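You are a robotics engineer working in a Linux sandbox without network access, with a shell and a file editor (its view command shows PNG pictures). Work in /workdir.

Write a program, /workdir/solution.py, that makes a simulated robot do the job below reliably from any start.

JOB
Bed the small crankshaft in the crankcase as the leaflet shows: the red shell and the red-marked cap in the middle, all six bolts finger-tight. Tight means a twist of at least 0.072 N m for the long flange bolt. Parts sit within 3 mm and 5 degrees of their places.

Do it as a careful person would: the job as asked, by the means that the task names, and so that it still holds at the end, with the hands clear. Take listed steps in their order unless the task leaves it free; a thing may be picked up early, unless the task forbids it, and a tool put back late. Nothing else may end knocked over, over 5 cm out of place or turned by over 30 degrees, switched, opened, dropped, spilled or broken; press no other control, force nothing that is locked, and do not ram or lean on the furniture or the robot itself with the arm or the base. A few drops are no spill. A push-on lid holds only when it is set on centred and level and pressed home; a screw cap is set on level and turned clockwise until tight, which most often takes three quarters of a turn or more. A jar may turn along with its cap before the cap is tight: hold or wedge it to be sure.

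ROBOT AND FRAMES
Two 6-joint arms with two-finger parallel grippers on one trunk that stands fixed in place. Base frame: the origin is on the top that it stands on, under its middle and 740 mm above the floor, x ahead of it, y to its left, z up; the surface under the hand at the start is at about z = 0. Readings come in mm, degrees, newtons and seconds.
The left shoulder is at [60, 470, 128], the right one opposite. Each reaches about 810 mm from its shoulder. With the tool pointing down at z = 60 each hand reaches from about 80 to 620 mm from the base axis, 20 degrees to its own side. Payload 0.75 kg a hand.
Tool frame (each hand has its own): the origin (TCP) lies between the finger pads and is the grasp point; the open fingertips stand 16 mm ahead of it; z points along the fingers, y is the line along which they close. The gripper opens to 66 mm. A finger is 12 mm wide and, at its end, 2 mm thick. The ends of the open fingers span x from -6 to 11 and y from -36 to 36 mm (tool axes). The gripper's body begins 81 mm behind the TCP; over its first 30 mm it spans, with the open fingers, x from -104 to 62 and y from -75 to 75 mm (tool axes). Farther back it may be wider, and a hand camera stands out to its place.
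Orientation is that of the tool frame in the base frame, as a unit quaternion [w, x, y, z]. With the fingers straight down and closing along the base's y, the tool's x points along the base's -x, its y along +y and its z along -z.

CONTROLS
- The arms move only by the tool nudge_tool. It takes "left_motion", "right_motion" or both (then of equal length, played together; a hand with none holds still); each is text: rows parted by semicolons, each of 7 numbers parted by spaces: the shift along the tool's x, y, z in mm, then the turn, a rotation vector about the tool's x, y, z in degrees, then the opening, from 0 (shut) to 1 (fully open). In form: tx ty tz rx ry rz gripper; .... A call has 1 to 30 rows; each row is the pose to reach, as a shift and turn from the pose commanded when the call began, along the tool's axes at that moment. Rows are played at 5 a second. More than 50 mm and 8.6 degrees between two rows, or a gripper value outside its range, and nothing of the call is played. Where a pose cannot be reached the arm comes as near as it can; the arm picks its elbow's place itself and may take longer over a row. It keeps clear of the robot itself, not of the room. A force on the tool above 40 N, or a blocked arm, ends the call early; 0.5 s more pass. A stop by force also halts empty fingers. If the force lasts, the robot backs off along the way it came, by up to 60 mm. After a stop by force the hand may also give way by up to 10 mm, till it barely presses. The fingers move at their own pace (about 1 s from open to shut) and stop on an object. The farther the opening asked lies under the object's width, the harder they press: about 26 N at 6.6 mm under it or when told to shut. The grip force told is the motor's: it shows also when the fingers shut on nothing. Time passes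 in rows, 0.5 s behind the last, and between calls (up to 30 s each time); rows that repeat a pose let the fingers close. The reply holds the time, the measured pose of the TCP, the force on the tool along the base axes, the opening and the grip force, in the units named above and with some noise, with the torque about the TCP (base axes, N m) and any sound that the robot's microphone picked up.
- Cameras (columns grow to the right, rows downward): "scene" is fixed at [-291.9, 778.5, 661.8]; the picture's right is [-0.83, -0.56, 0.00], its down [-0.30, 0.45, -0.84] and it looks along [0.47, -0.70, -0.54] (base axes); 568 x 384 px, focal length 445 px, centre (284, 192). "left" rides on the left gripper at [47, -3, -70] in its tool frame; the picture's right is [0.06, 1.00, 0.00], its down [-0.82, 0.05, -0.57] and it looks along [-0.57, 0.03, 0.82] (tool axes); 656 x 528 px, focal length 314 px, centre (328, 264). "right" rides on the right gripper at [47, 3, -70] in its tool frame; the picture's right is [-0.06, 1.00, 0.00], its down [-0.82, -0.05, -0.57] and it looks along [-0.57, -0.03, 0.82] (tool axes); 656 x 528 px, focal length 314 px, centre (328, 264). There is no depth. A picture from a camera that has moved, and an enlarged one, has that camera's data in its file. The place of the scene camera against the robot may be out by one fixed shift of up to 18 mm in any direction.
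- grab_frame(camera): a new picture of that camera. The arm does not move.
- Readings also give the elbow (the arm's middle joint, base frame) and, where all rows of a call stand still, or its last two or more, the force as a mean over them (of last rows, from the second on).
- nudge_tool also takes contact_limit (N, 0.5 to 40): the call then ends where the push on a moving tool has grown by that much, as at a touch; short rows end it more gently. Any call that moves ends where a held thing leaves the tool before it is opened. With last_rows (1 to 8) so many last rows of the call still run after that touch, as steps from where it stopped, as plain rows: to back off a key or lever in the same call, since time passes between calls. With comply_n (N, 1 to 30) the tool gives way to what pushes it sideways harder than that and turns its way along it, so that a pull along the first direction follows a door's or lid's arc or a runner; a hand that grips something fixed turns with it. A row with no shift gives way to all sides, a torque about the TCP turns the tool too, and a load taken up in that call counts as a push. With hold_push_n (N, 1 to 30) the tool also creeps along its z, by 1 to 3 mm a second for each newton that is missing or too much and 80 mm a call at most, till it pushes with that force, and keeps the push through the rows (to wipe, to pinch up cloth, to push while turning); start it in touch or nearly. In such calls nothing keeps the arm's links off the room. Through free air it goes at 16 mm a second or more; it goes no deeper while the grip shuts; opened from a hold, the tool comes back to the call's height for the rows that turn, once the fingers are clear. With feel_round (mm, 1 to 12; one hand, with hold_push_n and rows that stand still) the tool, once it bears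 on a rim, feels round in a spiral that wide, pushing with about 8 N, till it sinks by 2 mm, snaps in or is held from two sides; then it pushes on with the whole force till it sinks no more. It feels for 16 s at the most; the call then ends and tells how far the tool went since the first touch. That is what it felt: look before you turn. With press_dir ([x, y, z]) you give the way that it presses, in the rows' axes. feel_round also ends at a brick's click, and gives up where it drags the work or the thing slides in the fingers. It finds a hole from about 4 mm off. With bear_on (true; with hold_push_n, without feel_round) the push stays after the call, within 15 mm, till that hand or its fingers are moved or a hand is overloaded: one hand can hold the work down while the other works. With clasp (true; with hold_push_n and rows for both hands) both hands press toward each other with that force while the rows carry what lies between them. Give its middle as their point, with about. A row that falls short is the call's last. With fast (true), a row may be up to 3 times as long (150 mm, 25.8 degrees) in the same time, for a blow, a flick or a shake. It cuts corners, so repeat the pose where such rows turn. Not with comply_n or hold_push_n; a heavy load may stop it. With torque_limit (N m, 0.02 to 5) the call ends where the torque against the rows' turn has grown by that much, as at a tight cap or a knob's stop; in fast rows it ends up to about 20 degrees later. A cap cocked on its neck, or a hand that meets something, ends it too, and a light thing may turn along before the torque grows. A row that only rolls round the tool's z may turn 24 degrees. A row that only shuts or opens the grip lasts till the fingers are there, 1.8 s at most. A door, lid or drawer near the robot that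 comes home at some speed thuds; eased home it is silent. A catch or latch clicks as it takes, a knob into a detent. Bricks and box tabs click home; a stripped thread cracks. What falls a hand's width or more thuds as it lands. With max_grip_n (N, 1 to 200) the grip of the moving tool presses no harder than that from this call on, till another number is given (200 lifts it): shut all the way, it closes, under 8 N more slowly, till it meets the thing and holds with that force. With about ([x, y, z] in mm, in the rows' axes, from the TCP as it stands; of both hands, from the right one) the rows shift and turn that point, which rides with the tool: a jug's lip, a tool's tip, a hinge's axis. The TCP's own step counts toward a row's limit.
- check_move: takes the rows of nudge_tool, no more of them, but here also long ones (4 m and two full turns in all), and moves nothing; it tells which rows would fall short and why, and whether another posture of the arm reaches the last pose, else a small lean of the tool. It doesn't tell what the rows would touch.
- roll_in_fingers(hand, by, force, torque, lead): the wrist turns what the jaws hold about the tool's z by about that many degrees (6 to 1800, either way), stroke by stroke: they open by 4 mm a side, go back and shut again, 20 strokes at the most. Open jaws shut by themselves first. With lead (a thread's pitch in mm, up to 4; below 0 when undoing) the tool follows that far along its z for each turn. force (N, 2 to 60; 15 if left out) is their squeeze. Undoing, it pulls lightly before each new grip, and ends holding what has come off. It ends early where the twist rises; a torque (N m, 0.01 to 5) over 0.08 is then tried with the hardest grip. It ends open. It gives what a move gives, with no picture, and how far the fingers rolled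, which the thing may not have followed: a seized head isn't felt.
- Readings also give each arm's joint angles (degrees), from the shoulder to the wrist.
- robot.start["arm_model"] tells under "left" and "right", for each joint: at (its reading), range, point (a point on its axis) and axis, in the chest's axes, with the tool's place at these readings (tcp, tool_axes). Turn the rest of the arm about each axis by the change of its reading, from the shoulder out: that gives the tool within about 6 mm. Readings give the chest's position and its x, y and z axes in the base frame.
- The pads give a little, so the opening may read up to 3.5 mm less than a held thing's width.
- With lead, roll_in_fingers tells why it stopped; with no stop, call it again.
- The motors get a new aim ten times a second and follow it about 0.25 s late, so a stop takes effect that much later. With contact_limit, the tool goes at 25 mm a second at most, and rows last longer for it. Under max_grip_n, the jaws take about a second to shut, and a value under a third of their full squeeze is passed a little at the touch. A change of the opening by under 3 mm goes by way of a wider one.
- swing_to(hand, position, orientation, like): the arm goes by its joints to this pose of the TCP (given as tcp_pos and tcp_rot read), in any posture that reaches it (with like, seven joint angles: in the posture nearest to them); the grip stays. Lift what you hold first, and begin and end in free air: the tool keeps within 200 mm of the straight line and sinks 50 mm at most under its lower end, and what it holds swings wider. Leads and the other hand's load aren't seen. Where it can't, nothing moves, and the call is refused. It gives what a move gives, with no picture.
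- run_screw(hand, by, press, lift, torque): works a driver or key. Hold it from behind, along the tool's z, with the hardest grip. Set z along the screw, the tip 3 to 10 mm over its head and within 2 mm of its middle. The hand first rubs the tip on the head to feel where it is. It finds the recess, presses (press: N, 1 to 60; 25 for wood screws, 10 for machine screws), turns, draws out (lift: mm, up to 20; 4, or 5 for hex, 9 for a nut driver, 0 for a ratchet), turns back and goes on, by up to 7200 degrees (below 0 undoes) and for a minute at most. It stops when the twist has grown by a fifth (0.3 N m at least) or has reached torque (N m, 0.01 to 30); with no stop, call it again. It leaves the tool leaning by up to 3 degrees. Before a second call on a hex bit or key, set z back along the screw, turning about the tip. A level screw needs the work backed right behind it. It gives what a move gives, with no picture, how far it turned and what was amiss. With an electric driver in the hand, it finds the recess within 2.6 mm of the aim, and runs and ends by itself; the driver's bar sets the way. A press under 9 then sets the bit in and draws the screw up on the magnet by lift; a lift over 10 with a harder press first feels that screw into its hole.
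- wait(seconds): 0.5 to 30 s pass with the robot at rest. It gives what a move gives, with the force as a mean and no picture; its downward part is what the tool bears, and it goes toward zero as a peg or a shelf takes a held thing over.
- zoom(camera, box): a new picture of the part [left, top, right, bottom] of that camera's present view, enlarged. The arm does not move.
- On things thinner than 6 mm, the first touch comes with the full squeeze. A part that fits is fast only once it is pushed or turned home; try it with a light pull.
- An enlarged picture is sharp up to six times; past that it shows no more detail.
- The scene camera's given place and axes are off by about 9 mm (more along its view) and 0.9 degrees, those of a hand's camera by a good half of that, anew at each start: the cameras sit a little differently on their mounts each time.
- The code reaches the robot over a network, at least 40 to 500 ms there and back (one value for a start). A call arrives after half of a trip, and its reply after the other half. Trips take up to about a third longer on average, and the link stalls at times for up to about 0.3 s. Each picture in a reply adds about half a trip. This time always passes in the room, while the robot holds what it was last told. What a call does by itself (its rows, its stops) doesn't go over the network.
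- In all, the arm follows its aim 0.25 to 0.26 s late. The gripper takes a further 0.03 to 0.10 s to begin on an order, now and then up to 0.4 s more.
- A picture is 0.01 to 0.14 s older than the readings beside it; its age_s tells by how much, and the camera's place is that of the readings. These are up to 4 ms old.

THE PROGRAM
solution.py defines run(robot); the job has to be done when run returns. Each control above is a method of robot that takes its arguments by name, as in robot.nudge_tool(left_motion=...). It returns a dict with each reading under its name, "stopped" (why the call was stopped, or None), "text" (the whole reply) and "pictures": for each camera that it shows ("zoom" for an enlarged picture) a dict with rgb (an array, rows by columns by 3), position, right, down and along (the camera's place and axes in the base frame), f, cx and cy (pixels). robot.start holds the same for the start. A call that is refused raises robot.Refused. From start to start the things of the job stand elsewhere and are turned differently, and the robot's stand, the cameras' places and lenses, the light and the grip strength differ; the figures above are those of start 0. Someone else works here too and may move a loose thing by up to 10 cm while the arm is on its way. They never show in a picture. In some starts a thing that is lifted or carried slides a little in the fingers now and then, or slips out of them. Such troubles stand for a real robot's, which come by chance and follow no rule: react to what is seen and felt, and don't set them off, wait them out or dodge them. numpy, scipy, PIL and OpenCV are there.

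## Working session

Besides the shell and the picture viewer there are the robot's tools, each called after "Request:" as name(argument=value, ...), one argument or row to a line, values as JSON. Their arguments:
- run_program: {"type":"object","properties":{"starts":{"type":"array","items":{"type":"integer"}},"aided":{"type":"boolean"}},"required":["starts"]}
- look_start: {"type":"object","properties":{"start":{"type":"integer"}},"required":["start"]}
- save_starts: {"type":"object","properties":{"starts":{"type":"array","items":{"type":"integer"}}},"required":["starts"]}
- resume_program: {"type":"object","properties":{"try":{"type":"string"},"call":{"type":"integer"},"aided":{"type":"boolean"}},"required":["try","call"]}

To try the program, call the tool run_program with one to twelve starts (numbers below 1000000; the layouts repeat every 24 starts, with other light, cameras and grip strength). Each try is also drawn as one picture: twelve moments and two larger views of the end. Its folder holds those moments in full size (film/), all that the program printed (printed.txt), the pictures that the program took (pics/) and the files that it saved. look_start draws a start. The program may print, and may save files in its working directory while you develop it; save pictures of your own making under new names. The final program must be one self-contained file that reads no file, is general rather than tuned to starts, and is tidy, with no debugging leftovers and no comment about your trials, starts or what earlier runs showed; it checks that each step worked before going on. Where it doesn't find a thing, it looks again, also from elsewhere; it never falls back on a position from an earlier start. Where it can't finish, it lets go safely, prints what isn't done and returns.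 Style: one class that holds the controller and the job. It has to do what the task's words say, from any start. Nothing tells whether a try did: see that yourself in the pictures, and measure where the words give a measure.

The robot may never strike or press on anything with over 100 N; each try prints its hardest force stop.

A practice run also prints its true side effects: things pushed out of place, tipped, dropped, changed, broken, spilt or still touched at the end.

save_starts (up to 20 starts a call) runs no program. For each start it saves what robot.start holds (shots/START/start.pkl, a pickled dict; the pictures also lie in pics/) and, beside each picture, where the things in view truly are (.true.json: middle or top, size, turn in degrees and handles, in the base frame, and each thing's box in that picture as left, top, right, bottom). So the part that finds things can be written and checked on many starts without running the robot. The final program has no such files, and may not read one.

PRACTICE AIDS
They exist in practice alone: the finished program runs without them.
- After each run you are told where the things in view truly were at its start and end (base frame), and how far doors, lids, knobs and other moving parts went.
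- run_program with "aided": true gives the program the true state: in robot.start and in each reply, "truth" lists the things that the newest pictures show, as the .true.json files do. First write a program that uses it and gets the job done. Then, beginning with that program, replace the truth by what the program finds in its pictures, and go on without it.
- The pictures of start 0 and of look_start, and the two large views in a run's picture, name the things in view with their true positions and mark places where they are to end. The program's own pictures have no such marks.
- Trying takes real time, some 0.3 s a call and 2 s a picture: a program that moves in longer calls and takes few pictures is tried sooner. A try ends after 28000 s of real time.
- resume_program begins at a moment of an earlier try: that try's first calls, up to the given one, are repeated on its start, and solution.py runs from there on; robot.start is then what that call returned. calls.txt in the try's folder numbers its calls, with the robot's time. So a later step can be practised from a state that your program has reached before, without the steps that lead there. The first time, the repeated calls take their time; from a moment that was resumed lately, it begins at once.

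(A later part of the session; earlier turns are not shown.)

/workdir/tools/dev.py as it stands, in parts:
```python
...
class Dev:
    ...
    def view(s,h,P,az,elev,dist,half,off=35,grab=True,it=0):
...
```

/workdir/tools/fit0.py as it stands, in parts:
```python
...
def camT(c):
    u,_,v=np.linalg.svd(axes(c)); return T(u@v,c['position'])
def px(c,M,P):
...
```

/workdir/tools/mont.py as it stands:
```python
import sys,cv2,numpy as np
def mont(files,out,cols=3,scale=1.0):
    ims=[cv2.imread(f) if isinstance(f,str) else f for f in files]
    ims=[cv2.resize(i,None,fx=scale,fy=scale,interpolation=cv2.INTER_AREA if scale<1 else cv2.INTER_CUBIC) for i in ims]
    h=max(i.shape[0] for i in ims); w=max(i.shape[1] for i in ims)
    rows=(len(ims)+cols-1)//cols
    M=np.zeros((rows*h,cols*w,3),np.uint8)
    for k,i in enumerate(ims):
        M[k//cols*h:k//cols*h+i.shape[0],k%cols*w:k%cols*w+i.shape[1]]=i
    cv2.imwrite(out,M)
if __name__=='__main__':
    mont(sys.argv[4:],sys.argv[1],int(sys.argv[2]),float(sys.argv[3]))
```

```bash
cd /workdir; mkdir -p src; cat > src/p1_geometry.py <<'E'
import itertools

import cv2
import numpy as np
from scipy import ndimage
from scipy.spatial import ConvexHull
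from scipy.spatial.transform import Rotation

X, Y, Z = np.eye(3)


# ---------------------------------------------------------------- rigid motions (mm, degrees)

def rot(vector):
    return Rotation.from_rotvec(np.radians(vector)).as_matrix()


def rotvec(matrix):
    return np.degrees(Rotation.from_matrix(matrix[:3, :3]).as_rotvec())


def pose(position=(0, 0, 0), rotation=np.eye(3)):
    out = np.eye(4)
    out[:3, :3], out[:3, 3] = rotation, position
    return out


def shift(x=0.0, y=0.0, z=0.0):
    return pose((x, y, z))


def turn(x=0.0, y=0.0, z=0.0):
    return pose(rotation=rot((x, y, z)))


def twist(six):
    return pose(six[:3], rot(six[3:]))


def untwist(matrix):
    return np.r_[matrix[:3, 3], rotvec(matrix)]


def inv(matrix):
    return pose(-matrix[:3, :3].T @ matrix[:3, 3], matrix[:3, :3].T)


def apply(matrix, points):
    return np.asarray(points, float) @ matrix[:3, :3].T + matrix[:3, 3]


def unit(vectors):
    vectors = np.asarray(vectors, float)
    return vectors / np.maximum(np.linalg.norm(vectors, axis=-1, keepdims=True), 1e-9)


def heading(vector):
    return float(np.degrees(np.arctan2(vector[1], vector[0])))


def wrap(angle, period=360.0):
    return (angle + period / 2) % period - period / 2


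def angle_between(a, b):
    return float(np.degrees(np.arccos(np.clip(unit(a) @ unit(b), -1, 1))))
E
cat > src/p2_edges.py <<'E'


# ---------------------------------------------------------------- edge models
# An edge is an array of samples: point (3), tangent (3), outward direction (3), the normal of
# a face that must look at the camera (3; zero for none) and the cue by which it shows (1).

ANY, DARK, BRIGHT, WARM = range(4)


def samples(points, tangents, outward, facing, cue):
    count = len(points)
    return np.hstack([points] + [np.broadcast_to(np.asarray(v, float), (count, 3))
                                 for v in (tangents, outward, facing)] + [np.full((count, 1), cue)])


def line(start, end, outward=(0, 0, 0), facing=(0, 0, 0), cue=ANY, step=1.5):
    start, end = np.array(start, float), np.array(end, float)
    count = max(2, int(round(np.linalg.norm(end - start) / step)))
    along = (np.arange(count)[:, None] + 0.5) / count
    return samples(start + along * (end - start), unit(end - start), outward, facing, cue)


def arc(centre, radius, u=X, v=Y, span=(0, 360), facing=(0, 0, 0), cue=ANY, outward=None, step=1.2):
    count = max(4, int(round(np.radians(span[1] - span[0]) * radius / step)))
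    angle = np.radians(span[0] + (span[1] - span[0]) * (np.arange(count)[:, None] + 0.5) / count)
    radial = np.cos(angle) * u + np.sin(angle) * v
    return samples(centre + radius * radial, np.cos(angle) * v - np.sin(angle) * u,
                   radial if outward is None else outward, facing, cue)


def solid(corners):
    """A convex body that hides what lies behind it, as the planes of its faces."""
    return np.unique(ConvexHull(np.array(corners, float)).equations.round(4), axis=0)


def box(xs, ys, zs):
    return solid(list(itertools.product(xs, ys, zs)))


def rod(start, end, radius, sides=12):
    start, end = np.array(start, float), np.array(end, float)
    u = unit(np.cross(end - start, (0.3, 0.5, 0.7)))
    v = unit(np.cross(end - start, u))
    angle = np.arange(sides)[:, None] * 2 * np.pi / sides
    ring = radius * (np.cos(angle) * u + np.sin(angle) * v)
    return solid(np.vstack([start + ring, end + ring]))


def shape(edges, solids=(), rounds=()):
    """rounds are cylinders (start, end, radius, cue), whose outlines depend on the view."""
    return {"edges": np.vstack(edges), "solids": list(solids), "rounds": list(rounds)}


def hidden(points, eye, solids, margin=0.35):
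    """Which of the points lie behind one of the solids, seen from the eye."""
    out = np.zeros(len(points), bool)
    for planes in solids:
        at_eye = planes[:, :3] @ eye + planes[:, 3] + margin
        rate = (points - eye) @ planes[:, :3].T
        rate[np.abs(rate) < 1e-9] = 1e-9
        crossing = -at_eye / rate
        enter = np.where(rate < 0, crossing, 0).max(1)
        leave = np.where(rate > 0, crossing, 1).min(1)
        out |= np.maximum(enter, 0) < np.minimum(leave, 1)
    return out


def project(picture, points):
    """Pixels of points given in the camera's frame."""
    depth = np.maximum(points[..., 2:], 1.0)
    return points[..., :2] / depth * picture["f"] + (picture["cx"], picture["cy"])


def in_frame(picture, pixels, border=3):
    rows, columns = picture["rgb"].shape[:2]
    return ((pixels > border) & (pixels < (columns - 1 - border, rows - 1 - border))).all(-1)


def visible_edges(picture, model, place, others=()):
    """The model's samples that show when it lies at place (camera frame) among the others."""
    eye = inv(place)[:3, 3]
    edges = [model["edges"]]
    for start, end, radius, cue in model["rounds"]:
        start, end = np.array(start, float), np.array(end, float)
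        axis = unit(end - start)
        sight = eye - start - axis * ((eye - start) @ axis)
        near = radius / max(np.linalg.norm(sight), 1e-6)
        if near < 0.9:
            for side in (-1, 1):
                out = near * unit(sight) + side * np.sqrt(1 - near ** 2) * np.cross(axis, unit(sight))
                edges.append(line(start + radius * out, end + radius * out, out, cue=cue, step=1.0))
    edges = np.vstack(edges)
    seen = apply(place, edges[:, :3])
    keep = (seen[:, 2] > 20) & in_frame(picture, project(picture, seen))
    sight = unit(eye - edges[:, :3])
    keep &= (np.abs(edges[:, 9:12]).sum(1) == 0) | ((edges[:, 9:12] * sight).sum(1) > 0.1)
    keep &= np.abs((edges[:, 3:6] * sight).sum(1)) < 0.97
    edges = edges[keep]
    edges = edges[~hidden(edges[:, :3], eye, model["solids"])]
    for other, where in others:
        edges = edges[~hidden(apply(inv(where) @ place, edges[:, :3]), inv(where)[:3, 3],
                              other["solids"], margin=other.get("margin", 0.35))]
    return edges


def edge_geometry(picture, edges, place):
    """Pixel, outward normal in the picture and camera-frame point of each sample."""
    seen = apply(place, edges[:, :3])
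    pixels = project(picture, seen)
    tangent = unit(project(picture, apply(place, edges[:, :3] + 0.2 * edges[:, 3:6])) - pixels)
    normal = tangent[:, ::-1] * (1, -1)
    outward = project(picture, apply(place, edges[:, :3] + 0.2 * edges[:, 6:9])) - pixels
    return pixels, normal * np.where((normal * outward).sum(1) < 0, -1, 1)[:, None], seen


def edge_strength(picture, pixels, normals, cues, reach):
    """How strongly an edge of each sample's cue shows at -reach..reach pixels along its normal."""
    if "tone" not in picture:
        picture["tone"] = np.sqrt(cv2.GaussianBlur(picture["rgb"].astype(np.float32), (0, 0), 0.7) + 4)
    steps = np.arange(-reach - 1, reach + 2)
    profile = 0
    for aside in (-1.5, 0, 1.5):
        grid = (pixels[:, None] + steps[:, None] * normals[:, None]
                + aside * (normals[:, ::-1] * (1, -1))[:, None]).astype(np.float32)
        profile = profile + cv2.remap(picture["tone"], grid, None, cv2.INTER_LINEAR,
                                      borderMode=cv2.BORDER_REPLICATE) / 3
    slope = profile[:, 2:] - profile[:, :-2]
    light = slope.mean(2)
    by_cue = np.stack([np.sqrt((slope ** 2).mean(2)), light, -light, slope[..., 2] - slope[..., 0]])
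    return np.maximum(by_cue[cues.astype(int), np.arange(len(cues))], 0)


def match_edges(picture, edges, place, reach):
    """For each sample the offset (pixels) of the likeliest edge nearby and its weight."""
    pixels, normals, seen = edge_geometry(picture, edges, place)
    strength = edge_strength(picture, pixels, normals, edges[:, 12], int(np.ceil(reach)) + 1)
    before, middle, after = strength[:, :-2], strength[:, 1:-1], strength[:, 2:]
    offsets = np.arange(middle.shape[1]) - middle.shape[1] // 2
    offsets = offsets + np.clip(0.5 * (before - after) / np.minimum(before - 2 * middle + after, -1e-6), -0.5, 0.5)
    worth = np.where((middle >= before) & (middle > after) & (middle > 0.22), middle / (middle + 1.0), 0)
    best = (worth * np.exp(-0.7 * (offsets / reach) ** 2)).argmax(1)
    rows = np.arange(len(edges))
    return offsets[rows, best], worth[rows, best], normals, seen


def edge_jacobian(picture, edges, place, normals, seen):
    """Pixels moved along each normal for a twist of the model in its own frame."""
    along = np.c_[normals, -(normals * seen[:, :2]).sum(1) / seen[:, 2]] * picture["f"] / seen[:, 2:]
    along = along @ place[:3, :3]
    return np.hstack([along, np.radians(np.cross(edges[:, :3], along))])


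def fit_model(pictures, model, guess, spread, reach=2.5, others=(), prior=None):
    """Draws a model onto its edges in pictures that share one camera frame.

    spread is how far (mm, degrees, in the model's frame) the pose may lie from the prior,
    reach how far (mm) edges are looked for at first. Gives the pose, the share of the samples
    that found their edge, their number and the pose's information matrix."""
    place = guess.copy()
    prior = guess if prior is None else prior
    stiff = np.diag(1 / np.array(spread, float) ** 2)
    share, count, information = 0.0, 0, stiff
    for stage in np.geomspace(reach, min(reach, 0.5), 4):
        shown = [(p, visible_edges(p, model, place, others)) for p in pictures]
        shown = [(p, edges) for p, edges in shown if len(edges)]
        count = sum(len(edges) for _, edges in shown)
        if count < 12:
            return place, 0.0, count, stiff
        for _ in range(3):
            rows = []
            for picture, edges in shown:
                scale = picture["f"] / np.median(apply(place, edges[:, :3])[:, 2])
                pixels = max(stage * scale, 2.0)
                offset, worth, normals, seen = match_edges(picture, edges, place, pixels)
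                rows.append(np.c_[edge_jacobian(picture, edges, place, normals, seen), offset, worth,
                                  np.full((len(edges), 3), (pixels, np.hypot(0.25 * scale, 0.7), 0.3 * scale + 0.4))])
            rows = np.vstack(rows)
            jacobian, (offset, worth, pixels, noise, tolerance) = rows[:, :6], rows[:, 6:].T
            step = np.zeros(6)
            for _ in range(4):
                miss = offset - jacobian @ step
                weight = worth / (1 + (miss / (0.4 * pixels)) ** 2) ** 2 / noise ** 2
                information = jacobian.T @ (jacobian * weight[:, None]) + stiff
                step = np.linalg.solve(information, jacobian.T @ (weight * offset)
                                       - stiff @ untwist(inv(prior) @ place))
            place = place @ twist(step)
            share = float(np.mean((worth > 0) & (np.abs(offset - jacobian @ step) < tolerance)))
    return place, share, count, information
E
cat > tools/core.py <<'E'
import glob,json
for _f in sorted(glob.glob('/workdir/src/p[1-4]_*.py')): exec(compile(open(_f).read(),_f,'exec'))
def load(p):
    c=json.load(open(p[:-4]+'.json')); c={k:np.array(v) if isinstance(v,list) else v for k,v in c.items()}
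    c['rgb']=cv2.imread(p)[:,:,::-1].copy(); return c
def camT(c):
    u,_,v=np.linalg.svd(np.stack([c['right'],c['down'],c['along']],1)); return pose(c['position'],u@v)
def overlay(c,items,others=(),scale=1):
    im=cv2.resize(c['rgb'][:,:,::-1],None,fx=scale,fy=scale,interpolation=cv2.INTER_CUBIC).copy()
    for m,M in items:
        e=visible_edges(c,m,M,others)
        if not len(e): continue
        sc=c['f']/np.median(apply(M,e[:,:3])[:,2])
        off,w,n,s=match_edges(c,e,M,max(2,.5*sc))
        for p,o,ww in zip(project(c,s),off,w):
            cv2.circle(im,tuple((((p+.5)*scale-.5)*16).astype(int)),int(16*1.1),(0,255,0) if ww>0 and abs(o)<.3*sc+.4 else (255,0,255),-1,cv2.LINE_AA,4)
    return im
from mont import mont
def dims(builder,par,free,views,reach=(1.5,1,.7,.5,.4),others=None,spread=[20]*6):
    """fit dimensions: views = [(pic,place)]; builder(**par) must keep the number of samples (uses nearest-sample mapping otherwise)"""
    par=dict(par); Ms=[v[1] for v in views]
    for r in reach:
      for it in range(2):
        m=builder(**par); Js=[];os_=[];ws=[]
        for k,(c,_) in enumerate(views):
            M=Ms[k]; e=visible_edges(c,m,M,others[k] if others else ()); sc=c['f']/np.median(apply(M,e[:,:3])[:,2])
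            off,w,n,s=match_edges(c,e,M,max(2,r*sc)); J=np.zeros((len(e),len(free)+6*len(views)))
            J[:,len(free)+6*k:][:,:6]=edge_jacobian(c,e,M,n,s)
            for i,f in enumerate(free):
                e2=visible_edges(c,builder(**{**par,f:par[f]+.002}),M)
                from scipy.spatial import cKDTree
                d,j=cKDTree(e2[:,:3]).query(e[:,:3])
                J[:,i]=np.where(d<.02,((project(c,apply(M,e2[j,:3]))-project(c,s))*n).sum(1)/.002,0)
            Js.append(J/sc);os_.append(off/sc);ws.append(w)
        J=np.vstack(Js);o=np.concatenate(os_);w=np.concatenate(ws);x=np.zeros(J.shape[1])
        for _ in range(5):
            W=w/(1+((o-J@x)/(.4*r))**2)**2
            x=np.linalg.solve(J.T@(J*W[:,None])+np.eye(len(x))*1e-3+np.diag([.05]*len(free)+[0]*6*len(views)),J.T@(W*o))
        for i,f in enumerate(free): par[f]+=x[i]
        Ms=[M@twist(x[len(free)+6*k:][:6]) for k,M in enumerate(Ms)]
    print({k:round(float(par[k]),2) for k in free},'inl',np.mean((abs(o-J@x)<.2)&(w>0)).round(2))
    return par,Ms
E
cat > /tmp/b.py <<'E'
import sys; sys.path.insert(0,'/workdir/tools')
from core import *
D='runs/006_start7/pics/'
def case(a=26.5,b=66,s=54.5,d=33,rb=4,rs=2.4,fx=58,ix=42,w=10.7,n=8.7,R=17,r0=36.3,r1=37.5,r2=49.7,h=4.7):
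    E=[];S=[]
    for sx in(-1,1):
        for y,hw in((-b,n),(0,w),(b,n)):
            E.append(arc((sx*a,y,0),rb,cue=DARK))
            S.append(box((sx*r0,sx*r2),(y-hw,y+hw),(-1,h)))
            for sy in(-1,1):
                E.append(line((sx*(R+1),y+sy*hw,0),(sx*(r0-1),y+sy*hw,0)))
                E.append(line((sx*(r1+1),y+sy*hw,h),(sx*(r2-1),y+sy*hw,h)))
                if sx>0:E.append(arc((0,y+sy*hw,0),R,X,-Z,(5,175)))
            E.append(line((sx*R,y-hw+1,0),(sx*R,y+hw-1,0)))
            E.append(line((sx*r2,y-hw+1,h),(sx*r2,y+hw-1,h)))
            E.append(line((sx*r1,y-hw+1,h),(sx*r1,y+hw-1,h)))
            S.append(box((sx*R,sx*ix),(y-hw,y+hw),(-30,0)))
        for y in(-b,-d,0,d,b): E.append(arc((sx*s,y,0),rs,cue=DARK))
        E.append(line((sx*fx,-70,0),(sx*fx,70,0),step=3))
        S.append(box((sx*ix,sx*fx),(-b-n,b+n),(-6,0)))
        for sy in(-1,1): E.append(line((sx*ix,sy*(w+2),0),(sx*ix,sy*(b-n-2),0),step=2))
    return shape(E,S)
init={43:[138.6,10.7,87.5,-5.1,3.66,-2.38],49:[140,5.6,77.4,-5.17,4.37,-4.96],55:[139.4,12,82.4,-5.14,4.29,-4.06],38:[165.5,22.4,101.2,-5.1,-.76,1.75],103:[167.4,21.6,79,-.26,-1.19,-.43]}
views=[]
for n,x in init.items():
    c=load(D+'%03d_zoom.png'%n); M=inv(camT(c))@twist(np.array(x)); M[:3,3]*=26.5/26
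    M,sh,cnt,_=fit_model([c],case(),M,[10]*6,reach=2); print(n,sh,cnt); views.append((c,M))
import inspect
par={k:v.default for k,v in inspect.signature(case).parameters.items()}
par,Ms=dims(case,par,[k for k in par if k!='b'],views)
mont([overlay(c,[(case(**par),M)]) for (c,_),M in zip(views,Ms)][:4],'view/m1.png',2)
for (c,_),M in zip(views,Ms): print(untwist(camT(c)@M).round(2))
E
time python3 /tmp/b.py
```

```text
43 0.6719914802981896 939
49 0.7009345794392523 963
55 0.7509578544061303 1044
38 0.7884130982367759 794
103 0.7229394240317776 1007
{'a': 26.51, 's': 54.59, 'd': 33.0, 'rb': 4.02, 'rs': 2.53, 'fx': 58.93, 'ix': 43.9, 'w': 11.0, 'n': 9.02, 'R': 16.99, 'r0': 36.3, 'r1': 38.0, 'r2': 50.14, 'h': 4.93} inl 0.83
[138.6    8.05  84.66  -5.     4.01  -2.56]
[140.16   4.86  73.22  -4.62   4.92  -4.96]
[140.05  12.21  78.07  -5.35   4.41  -4.06]
[165.98  17.48 100.25  -5.08  -0.78   1.56]
[168.02  22.3   75.14  -0.53  -0.7   -0.4 ]
real	0m11.617s
user	0m11.424s
sys	0m0.233s
```

View /workdir/view/m1.png

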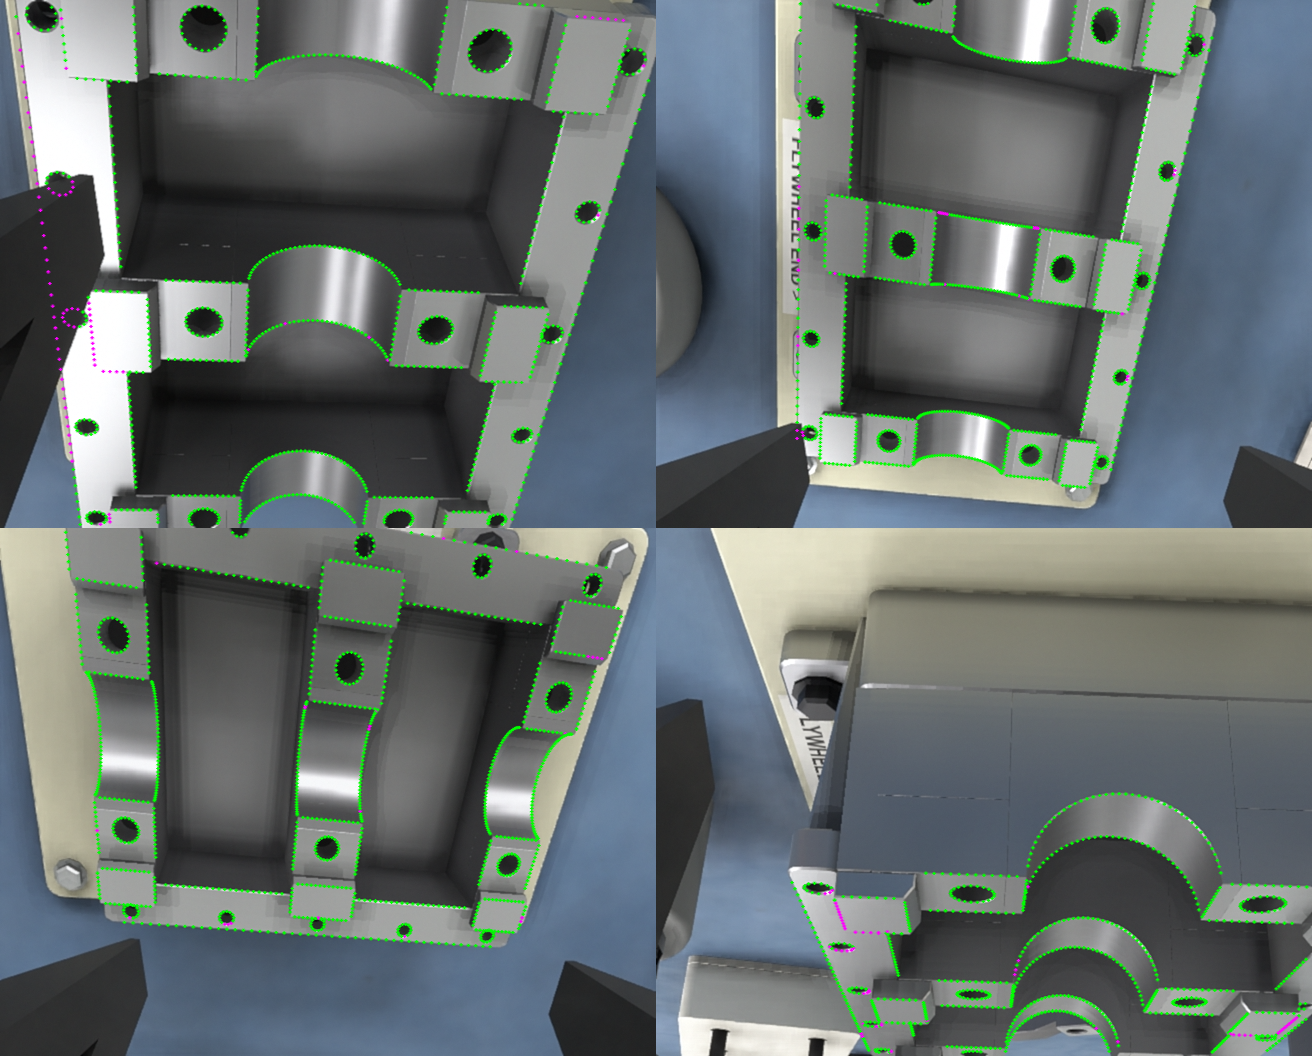

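```bash
cd /workdir
cat > /tmp/c.py <<'E'
import sys; sys.path.insert(0,'/workdir/tools')
from core import *
from scipy.optimize import least_squares
import inspect
def pnp(c,M,ob,o=(0,0)):
    P=np.array([x[0] for x in ob],float);uv=np.array([x[1:] for x in ob],float)-o
    M=inv(camT(c))@M
    r=least_squares(lambda x:np.r_[(project(c,apply(M@twist(x),P))-uv).ravel(),x[3:]*.5],np.zeros(6)); return M@twist(r.x)
def defaults(f): return {k:v.default for k,v in inspect.signature(f).parameters.items()}
D7='runs/006_start7/pics/%03d_zoom.png';D5='runs/005_start5/pics/%03d_zoom.png'
def crank(rj=15,rp=12,e=15,y1=12,y2=20,y3=46,y4=54,y5=78,yf=85,rf=21,yn=104,rn=11,rw=31,rq=16,top=26.3,ch=1,hx=36,hy=85,hz=-36,key0=86,key1=100):
    E=[];S=[];Rr=[]
    cx=np.sqrt(rw**2-top**2); a0=np.degrees(np.arctan2(top,cx))
    # tangent from corner to pin circle
    d=np.hypot(cx+e,top); ta=np.degrees(np.arctan2(top,-(cx+e))-np.arccos(rq/d))
    for s in(-1,1):
        U=-s*X
        prof=[rw*(-np.cos(t)*U+np.sin(t)*Z) for t in np.radians(np.linspace(-a0,a0,9))]+[e*U+rq*(np.cos(t)*U+np.sin(t)*Z) for t in np.radians(np.linspace(-ta,ta,9))]
        for ya,yb in((y1,y2),(y3,y4)):
            S.append(solid([p+s*y*Y for p in prof for y in(ya+.5,yb-.5)]))
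            for y,o in((ya,-s*Y),(yb,s*Y)):
                for yy,dr in((s*y*Y,ch),(s*y*Y-o*ch,0)):
                    E.append(arc(yy,rw-dr,-U,Z,(-a0+2,a0-2)))
                    E.append(arc(yy+e*U,rq-dr,U,Z,(-ta,ta)))
                    nn=np.cos(np.radians(ta))*U+np.sin(np.radians(ta))*Z
                    E.append(line(yy-cx*U+top*Z-dr*nn,yy+e*U+(rq-dr)*nn))
            E.append(line(-cx*U+top*Z+s*(ya+1)*Y,-cx*U+top*Z+s*(yb-1)*Y))
        for a,b,r in((e*U+s*y2*Y,e*U+s*y3*Y,rp),(s*y4*Y,s*y5*Y,rj)):
            Rr.append((a,b,r,ANY));S.append(rod(a,b,r))
            E+= [arc(a,r,X,Z),arc(b,r,X,Z)]
    for a,b,r in((-y1*Y,y1*Y,rj),(-y5*Y,-yf*Y,rf),(y5*Y,yn*Y,rn)):
        Rr.append((a,b,r,ANY));S.append(rod(a,b,r,24)); E+= [arc(a,r,X,Z),arc(b,r,X,Z)]
    for s in(-1,1):
        E.append(line((s*hx,-hy+5,hz),(s*hx,hy-5,hz),step=3));E.append(line((-hx+5,s*hy,hz),(hx-5,s*hy,hz),step=3))
    return shape(E,S,Rr)
if __name__=='__main__':
    W5=pose((277,227,42),rot((0,0,2)));W7=pose((230,341,42),rot((0,0,25)))
    A=lambda y:(16.4*np.sign(y),y,26.3)
    V=[(D5%10,W5,(0,0),[(A(-50),160,232),(A(-16),281,238),(A(16),380,322),(A(50),485,325),((-33.5,-83.5,-36),110,124),((-33.5,83.5,-36),572,143)]),
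       (D5%14,W5,(656,0),[(A(-50),810,192),(A(-16),930,203),(A(16),1033,312),(A(50),1146,316),((-33.5,-83.5,-36),768,172),((33.5,83.5,-36),1188,364)]),
       (D7%8,W7,(0,0),[(A(-50),170,206),(A(-16),295,222),(A(16),395,272),(A(50),498,285),((-15,-33,0),248,180),((-15,33,0),485,160),((0,-82,0),78,130)][:4]+[((0,-82,0),78,130),((0,0,0),358,170)]),
       (D7%14,W7,(656,0),[((0,104,0),1057,72),(A(53),1103,420),(A(19),1072,512),((33.5,83.5,-36),1232,52),((-33.5,83.5,-36),865,8)]),
       (D7%20,W7,(1312,0),[(A(-50),1342,80),(A(-16),1485,98),(A(16),1602,248),(A(50),1718,260),((-33.5,83.5,-36),1807,55),((33.5,83.5,-36),1762,270)])]
    views=[]
    for f,W,o,ob in V:
        c=load(f);M=pnp(c,W,ob,o);M,sh,cnt,_=fit_model([c],crank(),M,[10]*6,reach=2);print(sh,cnt);views.append((c,M))
    par=defaults(crank);par,Ms=dims(crank,par,[k for k in par if k not in('hy','key0','key1','ch')],views,reach=(1.5,1,.7,.5))
    mont([overlay(c,[(crank(**par),M)]) for (c,_),M in zip(views,Ms)],'view/m1.png',3)
E
time python3 /tmp/c.py
```

```text
0.35970464135021096 1896
0.5553830227743272 1932
0.5799256505576208 1614
0.6297322253000923 1083
0.6167268351383874 1662
{'rj': 14.85, 'rp': 12.01, 'e': 14.92, 'y1': 11.65, 'y2': 20.47, 'y3': 46.4, 'y4': 55.21, 'y5': 77.76, 'yf': 84.79, 'rf': 22.46, 'yn': 102.73, 'rn': 10.95, 'rw': 30.81, 'rq': 15.44, 'top': 26.07, 'hx': 36.12, 'hz': -35.11} inl 0.58
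real	0m20.512s
user	0m20.796s
sys	0m0.225s
```

View /workdir/view/m1.png

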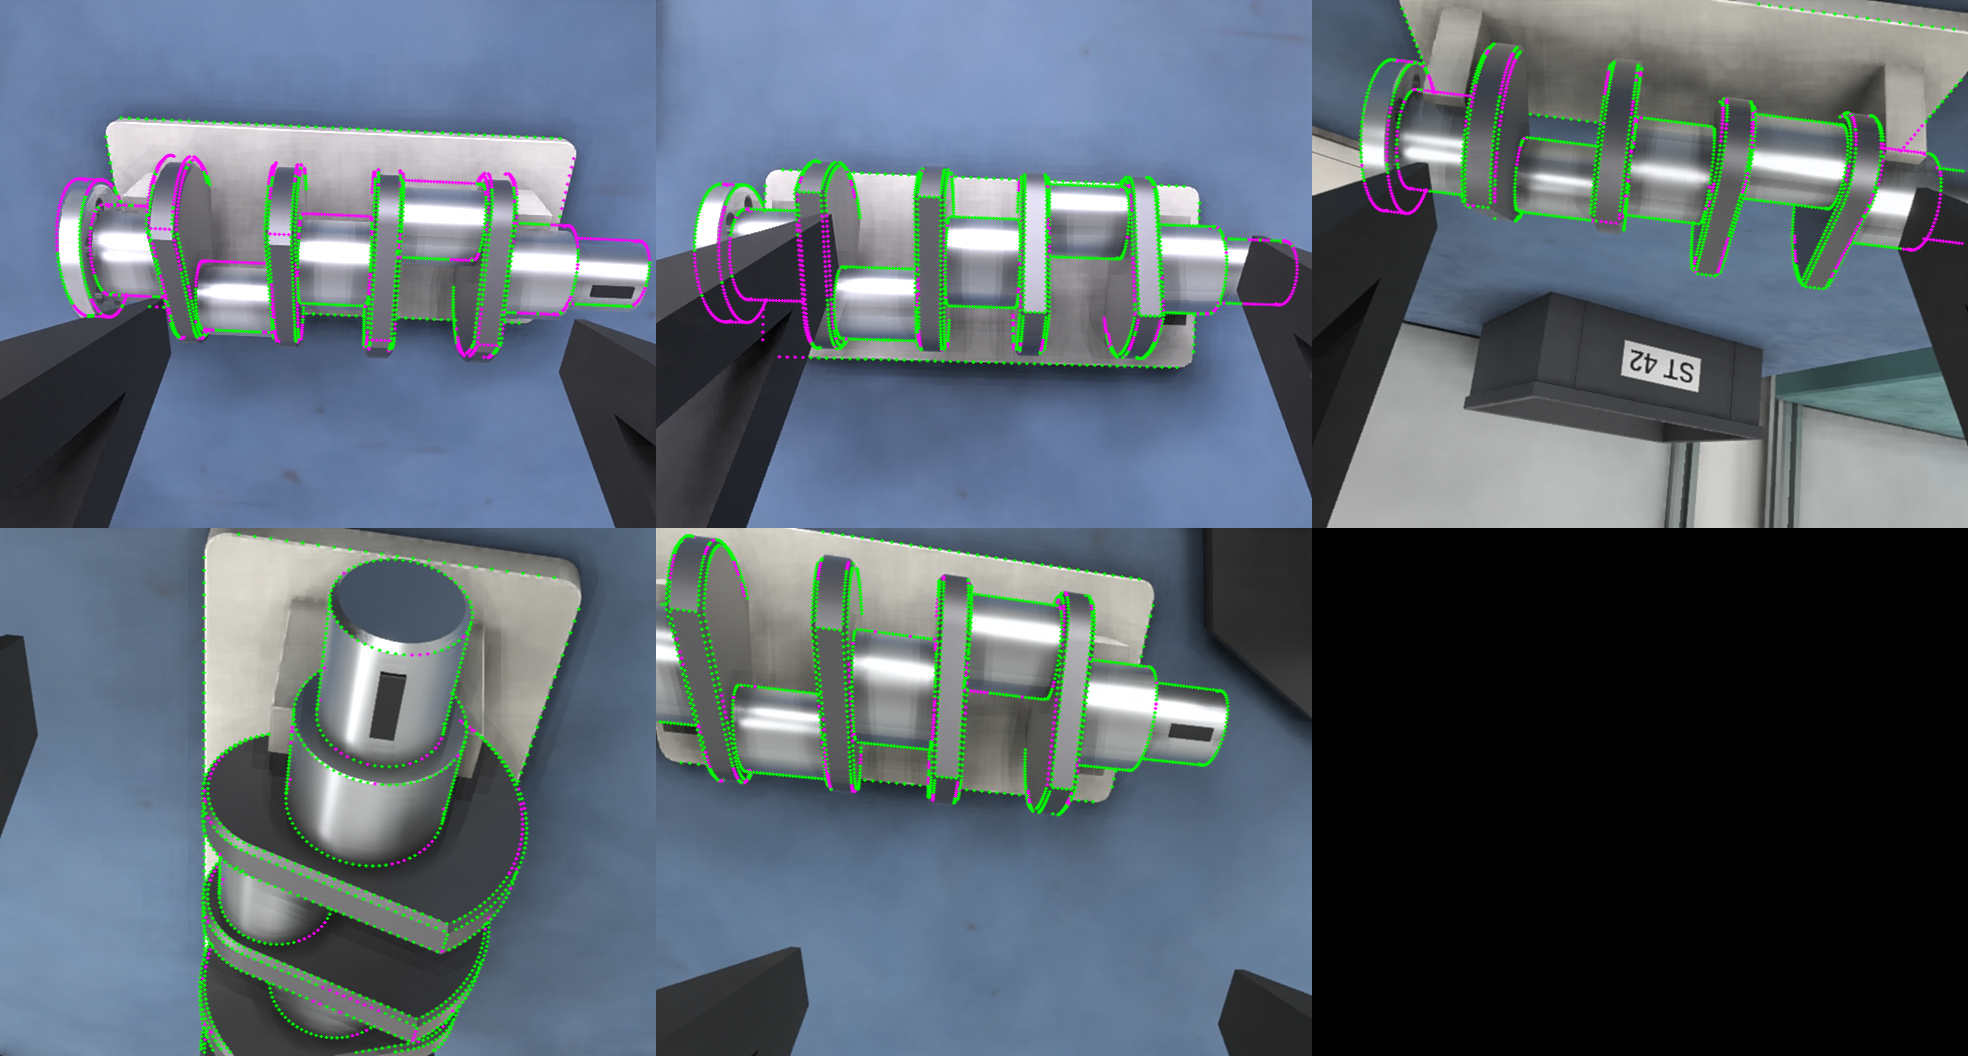

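```bash
cd /workdir; cp /tmp/c.py tools/fitcrank.py
cat > /tmp/d.py <<'E'
import sys; sys.path.insert(0,'/workdir/tools')
from fitcrank import *
def shells(ri=15,ro=17,wr=11,wc=9,hx=26,hy=72,hz=-24,cw=6,cx=20,cz=-6,rl=15.3):
    E=[];S=[]
    for y,w in((-52,wr),(0,wc),(52,wc)):
        for s in(-1,1):
            E.append(arc((0,y+s*w,0),ri,X,-Z,(3,177),facing=-s*Y,outward=s*Y,cue=WARM))
            E.append(arc((0,y+s*w,0),rl,X,-Z,(3,177),facing=s*Y,cue=WARM))
            E.append(arc((0,y+s*w,0),ro,X,-Z,(3,177),facing=s*Y))
            E.append(line((s*ri,y-w+1,0),(s*ri,y+w-1,0),s*X,cue=WARM))
            E.append(line((s*ro,y-w+1,0),(s*ro,y+w-1,0)))
            E.append(line((s*cx,y-cw+1,cz),(s*cx,y+cw-1,cz)))
            for t in(-1,1): E.append(line((s*cx,y+t*cw,cz),(s*cx,y+t*cw,hz)))
        for a in np.radians(np.arange(0,180,20)):
            S.append(solid([(r*np.cos(b),y+t*w,-r*np.sin(b)) for r in(ri+.2,ro) for b in(a-.05,a+.4) for t in(-1,1)]))
    for s in(-1,1):
        E.append(line((s*hx,-hy+5,hz),(s*hx,hy-5,hz),step=2));E.append(line((-hx+5,s*hy,hz),(hx-5,s*hy,hz),step=2))
    return shape(E,S)
def cap(w=10.5,L=36,H=28,b=19,rh=4.5,rc=5.1,ch=.6,w2=9.5,H2=28.3,e=7,h1=24.5,R=19.7,r=15,rs=17,mx=6,my=7.5):
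    E=[];S=[]
    for s in(-1,1):
        S.append(box((s*b,s*L),(-w,w),(0,H-.2)))
        E.append(arc((s*26.5,0,H),rc,cue=DARK))
        E.append(line((s*(L-ch),-w+2,H),(s*(L-ch),w-2,H),s*X,cue=BRIGHT));E.append(line((s*(b+ch),-w+2,H),(s*(b+ch),w-2,H),-s*X,cue=BRIGHT))
        E.append(line((s*L,-w+2,H-ch),(s*L,w-2,H-ch)));E.append(line((s*L,-w+2,0),(s*L,w-2,0)))
        for t in(-1,1):
            E.append(line((s*(b+2),t*(w-ch),H),(s*(L-2),t*(w-ch),H),t*Y,cue=BRIGHT))
            E.append(line((s*(b+2),t*w,H-ch),(s*(L-2),t*w,H-ch)))
            E.append(line((s*(b+2),t*w,0),(s*(L-2),t*w,0)))
            E.append(line((s*(b-1),t*w2,h1+(H2-h1)/(b-e)),(s*e,t*w2,H2)))
        E.append(line((-e,s*w2,H2),(e,s*w2,H2)))
        for rr in(R,r,rs):E.append(arc((0,s*w,0),rr,X,Z,(10,170),facing=s*Y))
        if w>9.5:
            E.append(line((s*mx,-4,H2+.1),(s*mx,4,H2+.1),s*X,cue=WARM));E.append(line((-3,s*my,H2+.1),(3,s*my,H2+.1),s*Y,cue=WARM))
    S.append(solid([(x,t*w2,z) for t in(-1,1) for x,z in((-b,0),(b,0),(b,h1),(-b,h1),(e,H2),(-e,H2))]))
    return shape(E,S)
def bolts(af=6.5,rf=8.5,H=54.5,hf=44.5,h0=42.5,ch=1,hx=42,hy=66,hz=30,rs=4,rh=4.6,a=0):
    E=[];S=[];Rr=[]
    for x in(-23,23):
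        for y in(-46,0,46):
            o=np.array([x,y,0.]);k=np.radians(a+np.arange(7)*60);C=np.c_[np.cos(k),np.sin(k),0*k]/np.cos(np.pi/6)
            for i in range(6):
                E.append(line(o+C[i]*(af-ch)+H*Z,o+C[i+1]*(af-ch)+H*Z,step=1));E.append(line(o+C[i]*af+(H-ch)*Z,o+C[i+1]*af+(H-ch)*Z,step=1))
                E.append(line(o+C[i]*af+hf*Z,o+C[i]*af+(H-ch)*Z,step=1));E.append(line(o+C[i]*af+hf*Z,o+C[i+1]*af+hf*Z,step=1))
            S.append(solid([o+c*af+z*Z for c in C[:6] for z in(hf,H-.5)]));S.append(rod(o+h0*Z,o+hf*Z,rf,24));S.append(rod(o+hz*Z,o+h0*Z,rs))
            E+=[arc(o+hf*Z,rf),arc(o+h0*Z,rf),arc(o+hz*Z,rh)];Rr.append((o+hz*Z,o+h0*Z,rs,DARK))
    for s in(-1,1):
        E.append(line((s*hx,-hy+5,hz),(s*hx,hy-5,hz),step=2));E.append(line((-hx+5,s*hy,hz),(hx-5,s*hy,hz),step=2))
    return shape(E,S,Rr)
def do(fn,V,fixed,start={}):
    views=[];par={**defaults(fn),**start}
    for f,W,o,ob in V:
        c=load(f);M=pnp(c,W,ob,o);M,sh,cnt,_=fit_model([c],fn(**par),M,[10]*6,reach=1.5);print(round(sh,2),cnt,end='; ');views.append((c,M))
    par,Ms=dims(fn,par,[k for k in par if k not in fixed],views,reach=(1.2,.8,.6,.4))
    return [overlay(c,[(fn(**par),M)]) for (c,_),M in zip(views,Ms)]
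if __name__=='__main__':
  W5=pose((26,198,30),rot((0,0,6)));W7=pose((27,260,30),rot((0,0,7)))
  ims=do(shells,[(D5%23,W5,(0,528),[((-15,-63,0),142,756),((-15,-41,0),222,753),((15,-63,0),165,871),((15,-41,0),238,869),((-15,-9,0),342,750),((15,9,0),402,862),((-15,61,0),607,740),((15,43,0),524,858)]),
   (D5%29,W5,(656,528),[((-15,9,0),975,733),((15,9,0),1153,743),((-15,-9,0),974,815),((15,-9,0),1141,822),((-15,-41,0),969,941),((15,-63,0),1113,1020),((-15,-63,0),968,1012)]),
   (D7%32,W7,(656,528),[((-15,-63,0),749,626),((-15,-41,0),860,636),((15,-63,0),777,729),((15,-41,0),870,736),((-15,-9,0),1025,654),((-15,9,0),1116,661),((15,-9,0),1013,750),((15,9,0),1089,757),((15,43,0),1238,772)])],())
  W=pose((242,-173,0),rot((0,0,142)))
  ims+=do(cap,[(D7%62,W,(0,0),[((-26.5,0,28),113,330),((26.5,0,28),481,311),((-35.7,10.3,0),46,134),((35.7,10.3,0),534,104),((-35.5,-10,28),68,359),((35.5,-10,28),536,336)]),
   (D7%68,W,(656,0),[((-26.5,0,28),731,241),((26.5,0,28),1125,210),((35.5,10,28),1198,116),((35.5,-10,28),1192,296),((-19.5,10,28),772,150),((-35.5,-10,28),686,331)]),
   (D7%74,pose((242,-173,0),rot((0,0,-38))),(1312,0),[((-26.5,0,28),1605,183),((26.5,0,28),1632,446),((-35.5,10,28),1688,119),((-35.5,-10,28),1514,128),((35.5,10,28),1701,479),((35.5,-10,28),1572,484),((-35.7,-10.3,0),1528,8)])],())
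  ims+=do(bolts,[(D5%60,pose((17,-258,0),rot((0,0,-25))),(656,528),[((23,-46,54.5),886,626),((-23,-46,54.5),1165,611),((23,0,54.5),908,879),((-23,0,54.5),1144,868),((23,46,30),924,998),((-23,46,30),1106,990)]),
   (D7%86,pose((21,-245,0),rot((0,0,-15))),(656,528),[((23,-46,30),843,592),((-23,-46,30),1154,627),((23,-46,54.5),839,743),((-23,-46,54.5),1170,773),((-23,0,30),1058,772),((-23,46,30),996,866),((23,46,54.5),787,960),((-23,46,54.5),1000,968)]),
   (D7%92,pose((21,-245,0),rot((0,0,-15))),(1312,528),[((23,0,54.5),1486,774),((-23,0,54.5),1698,758),((23,46,54.5),1519,979),((-23,46,54.5),1706,969),((40.5,64.5,30),1482,1017),((-40.5,64.5,30),1763,999)])],('H',))
  mont(ims,'view/m1.png',3,.9)
E
cp /tmp/d.py tools/fitparts.py; time python3 /tmp/d.py
```

```text
0.63 658; 0.68 581; 0.71 445; {'ri': 15.41, 'ro': 16.95, 'wr': 10.73, 'wc': 8.82, 'hx': 26.08, 'hy': 71.98, 'hz': -23.16, 'cw': 5.49, 'cx': 20.75, 'cz': -4.77, 'rl': 15.33} inl 0.74
0.92 399; 0.76 253; 0.89 276; {'w': 10.1, 'L': 35.39, 'H': 28.11, 'b': 18.81, 'rh': 4.5, 'rc': 4.99, 'ch': 0.01, 'w2': 9.66, 'H2': 28.62, 'e': 5.75, 'h1': 24.74, 'R': 19.77, 'r': 15.15, 'rs': 17.06, 'mx': 6.99, 'my': 7.5} inl 0.89
0.8 1309; 0.74 1472; 0.8 1067; {'af': 6.46, 'rf': 8.21, 'hf': 45.11, 'h0': 45.1, 'ch': 0.01, 'hx': 41.93, 'hy': 65.94, 'hz': 30.86, 'rs': 3.56, 'rh': 4.57, 'a': 0.1} inl 0.77
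real	0m22.372s
user	0m20.168s
sys	0m0.333s
```

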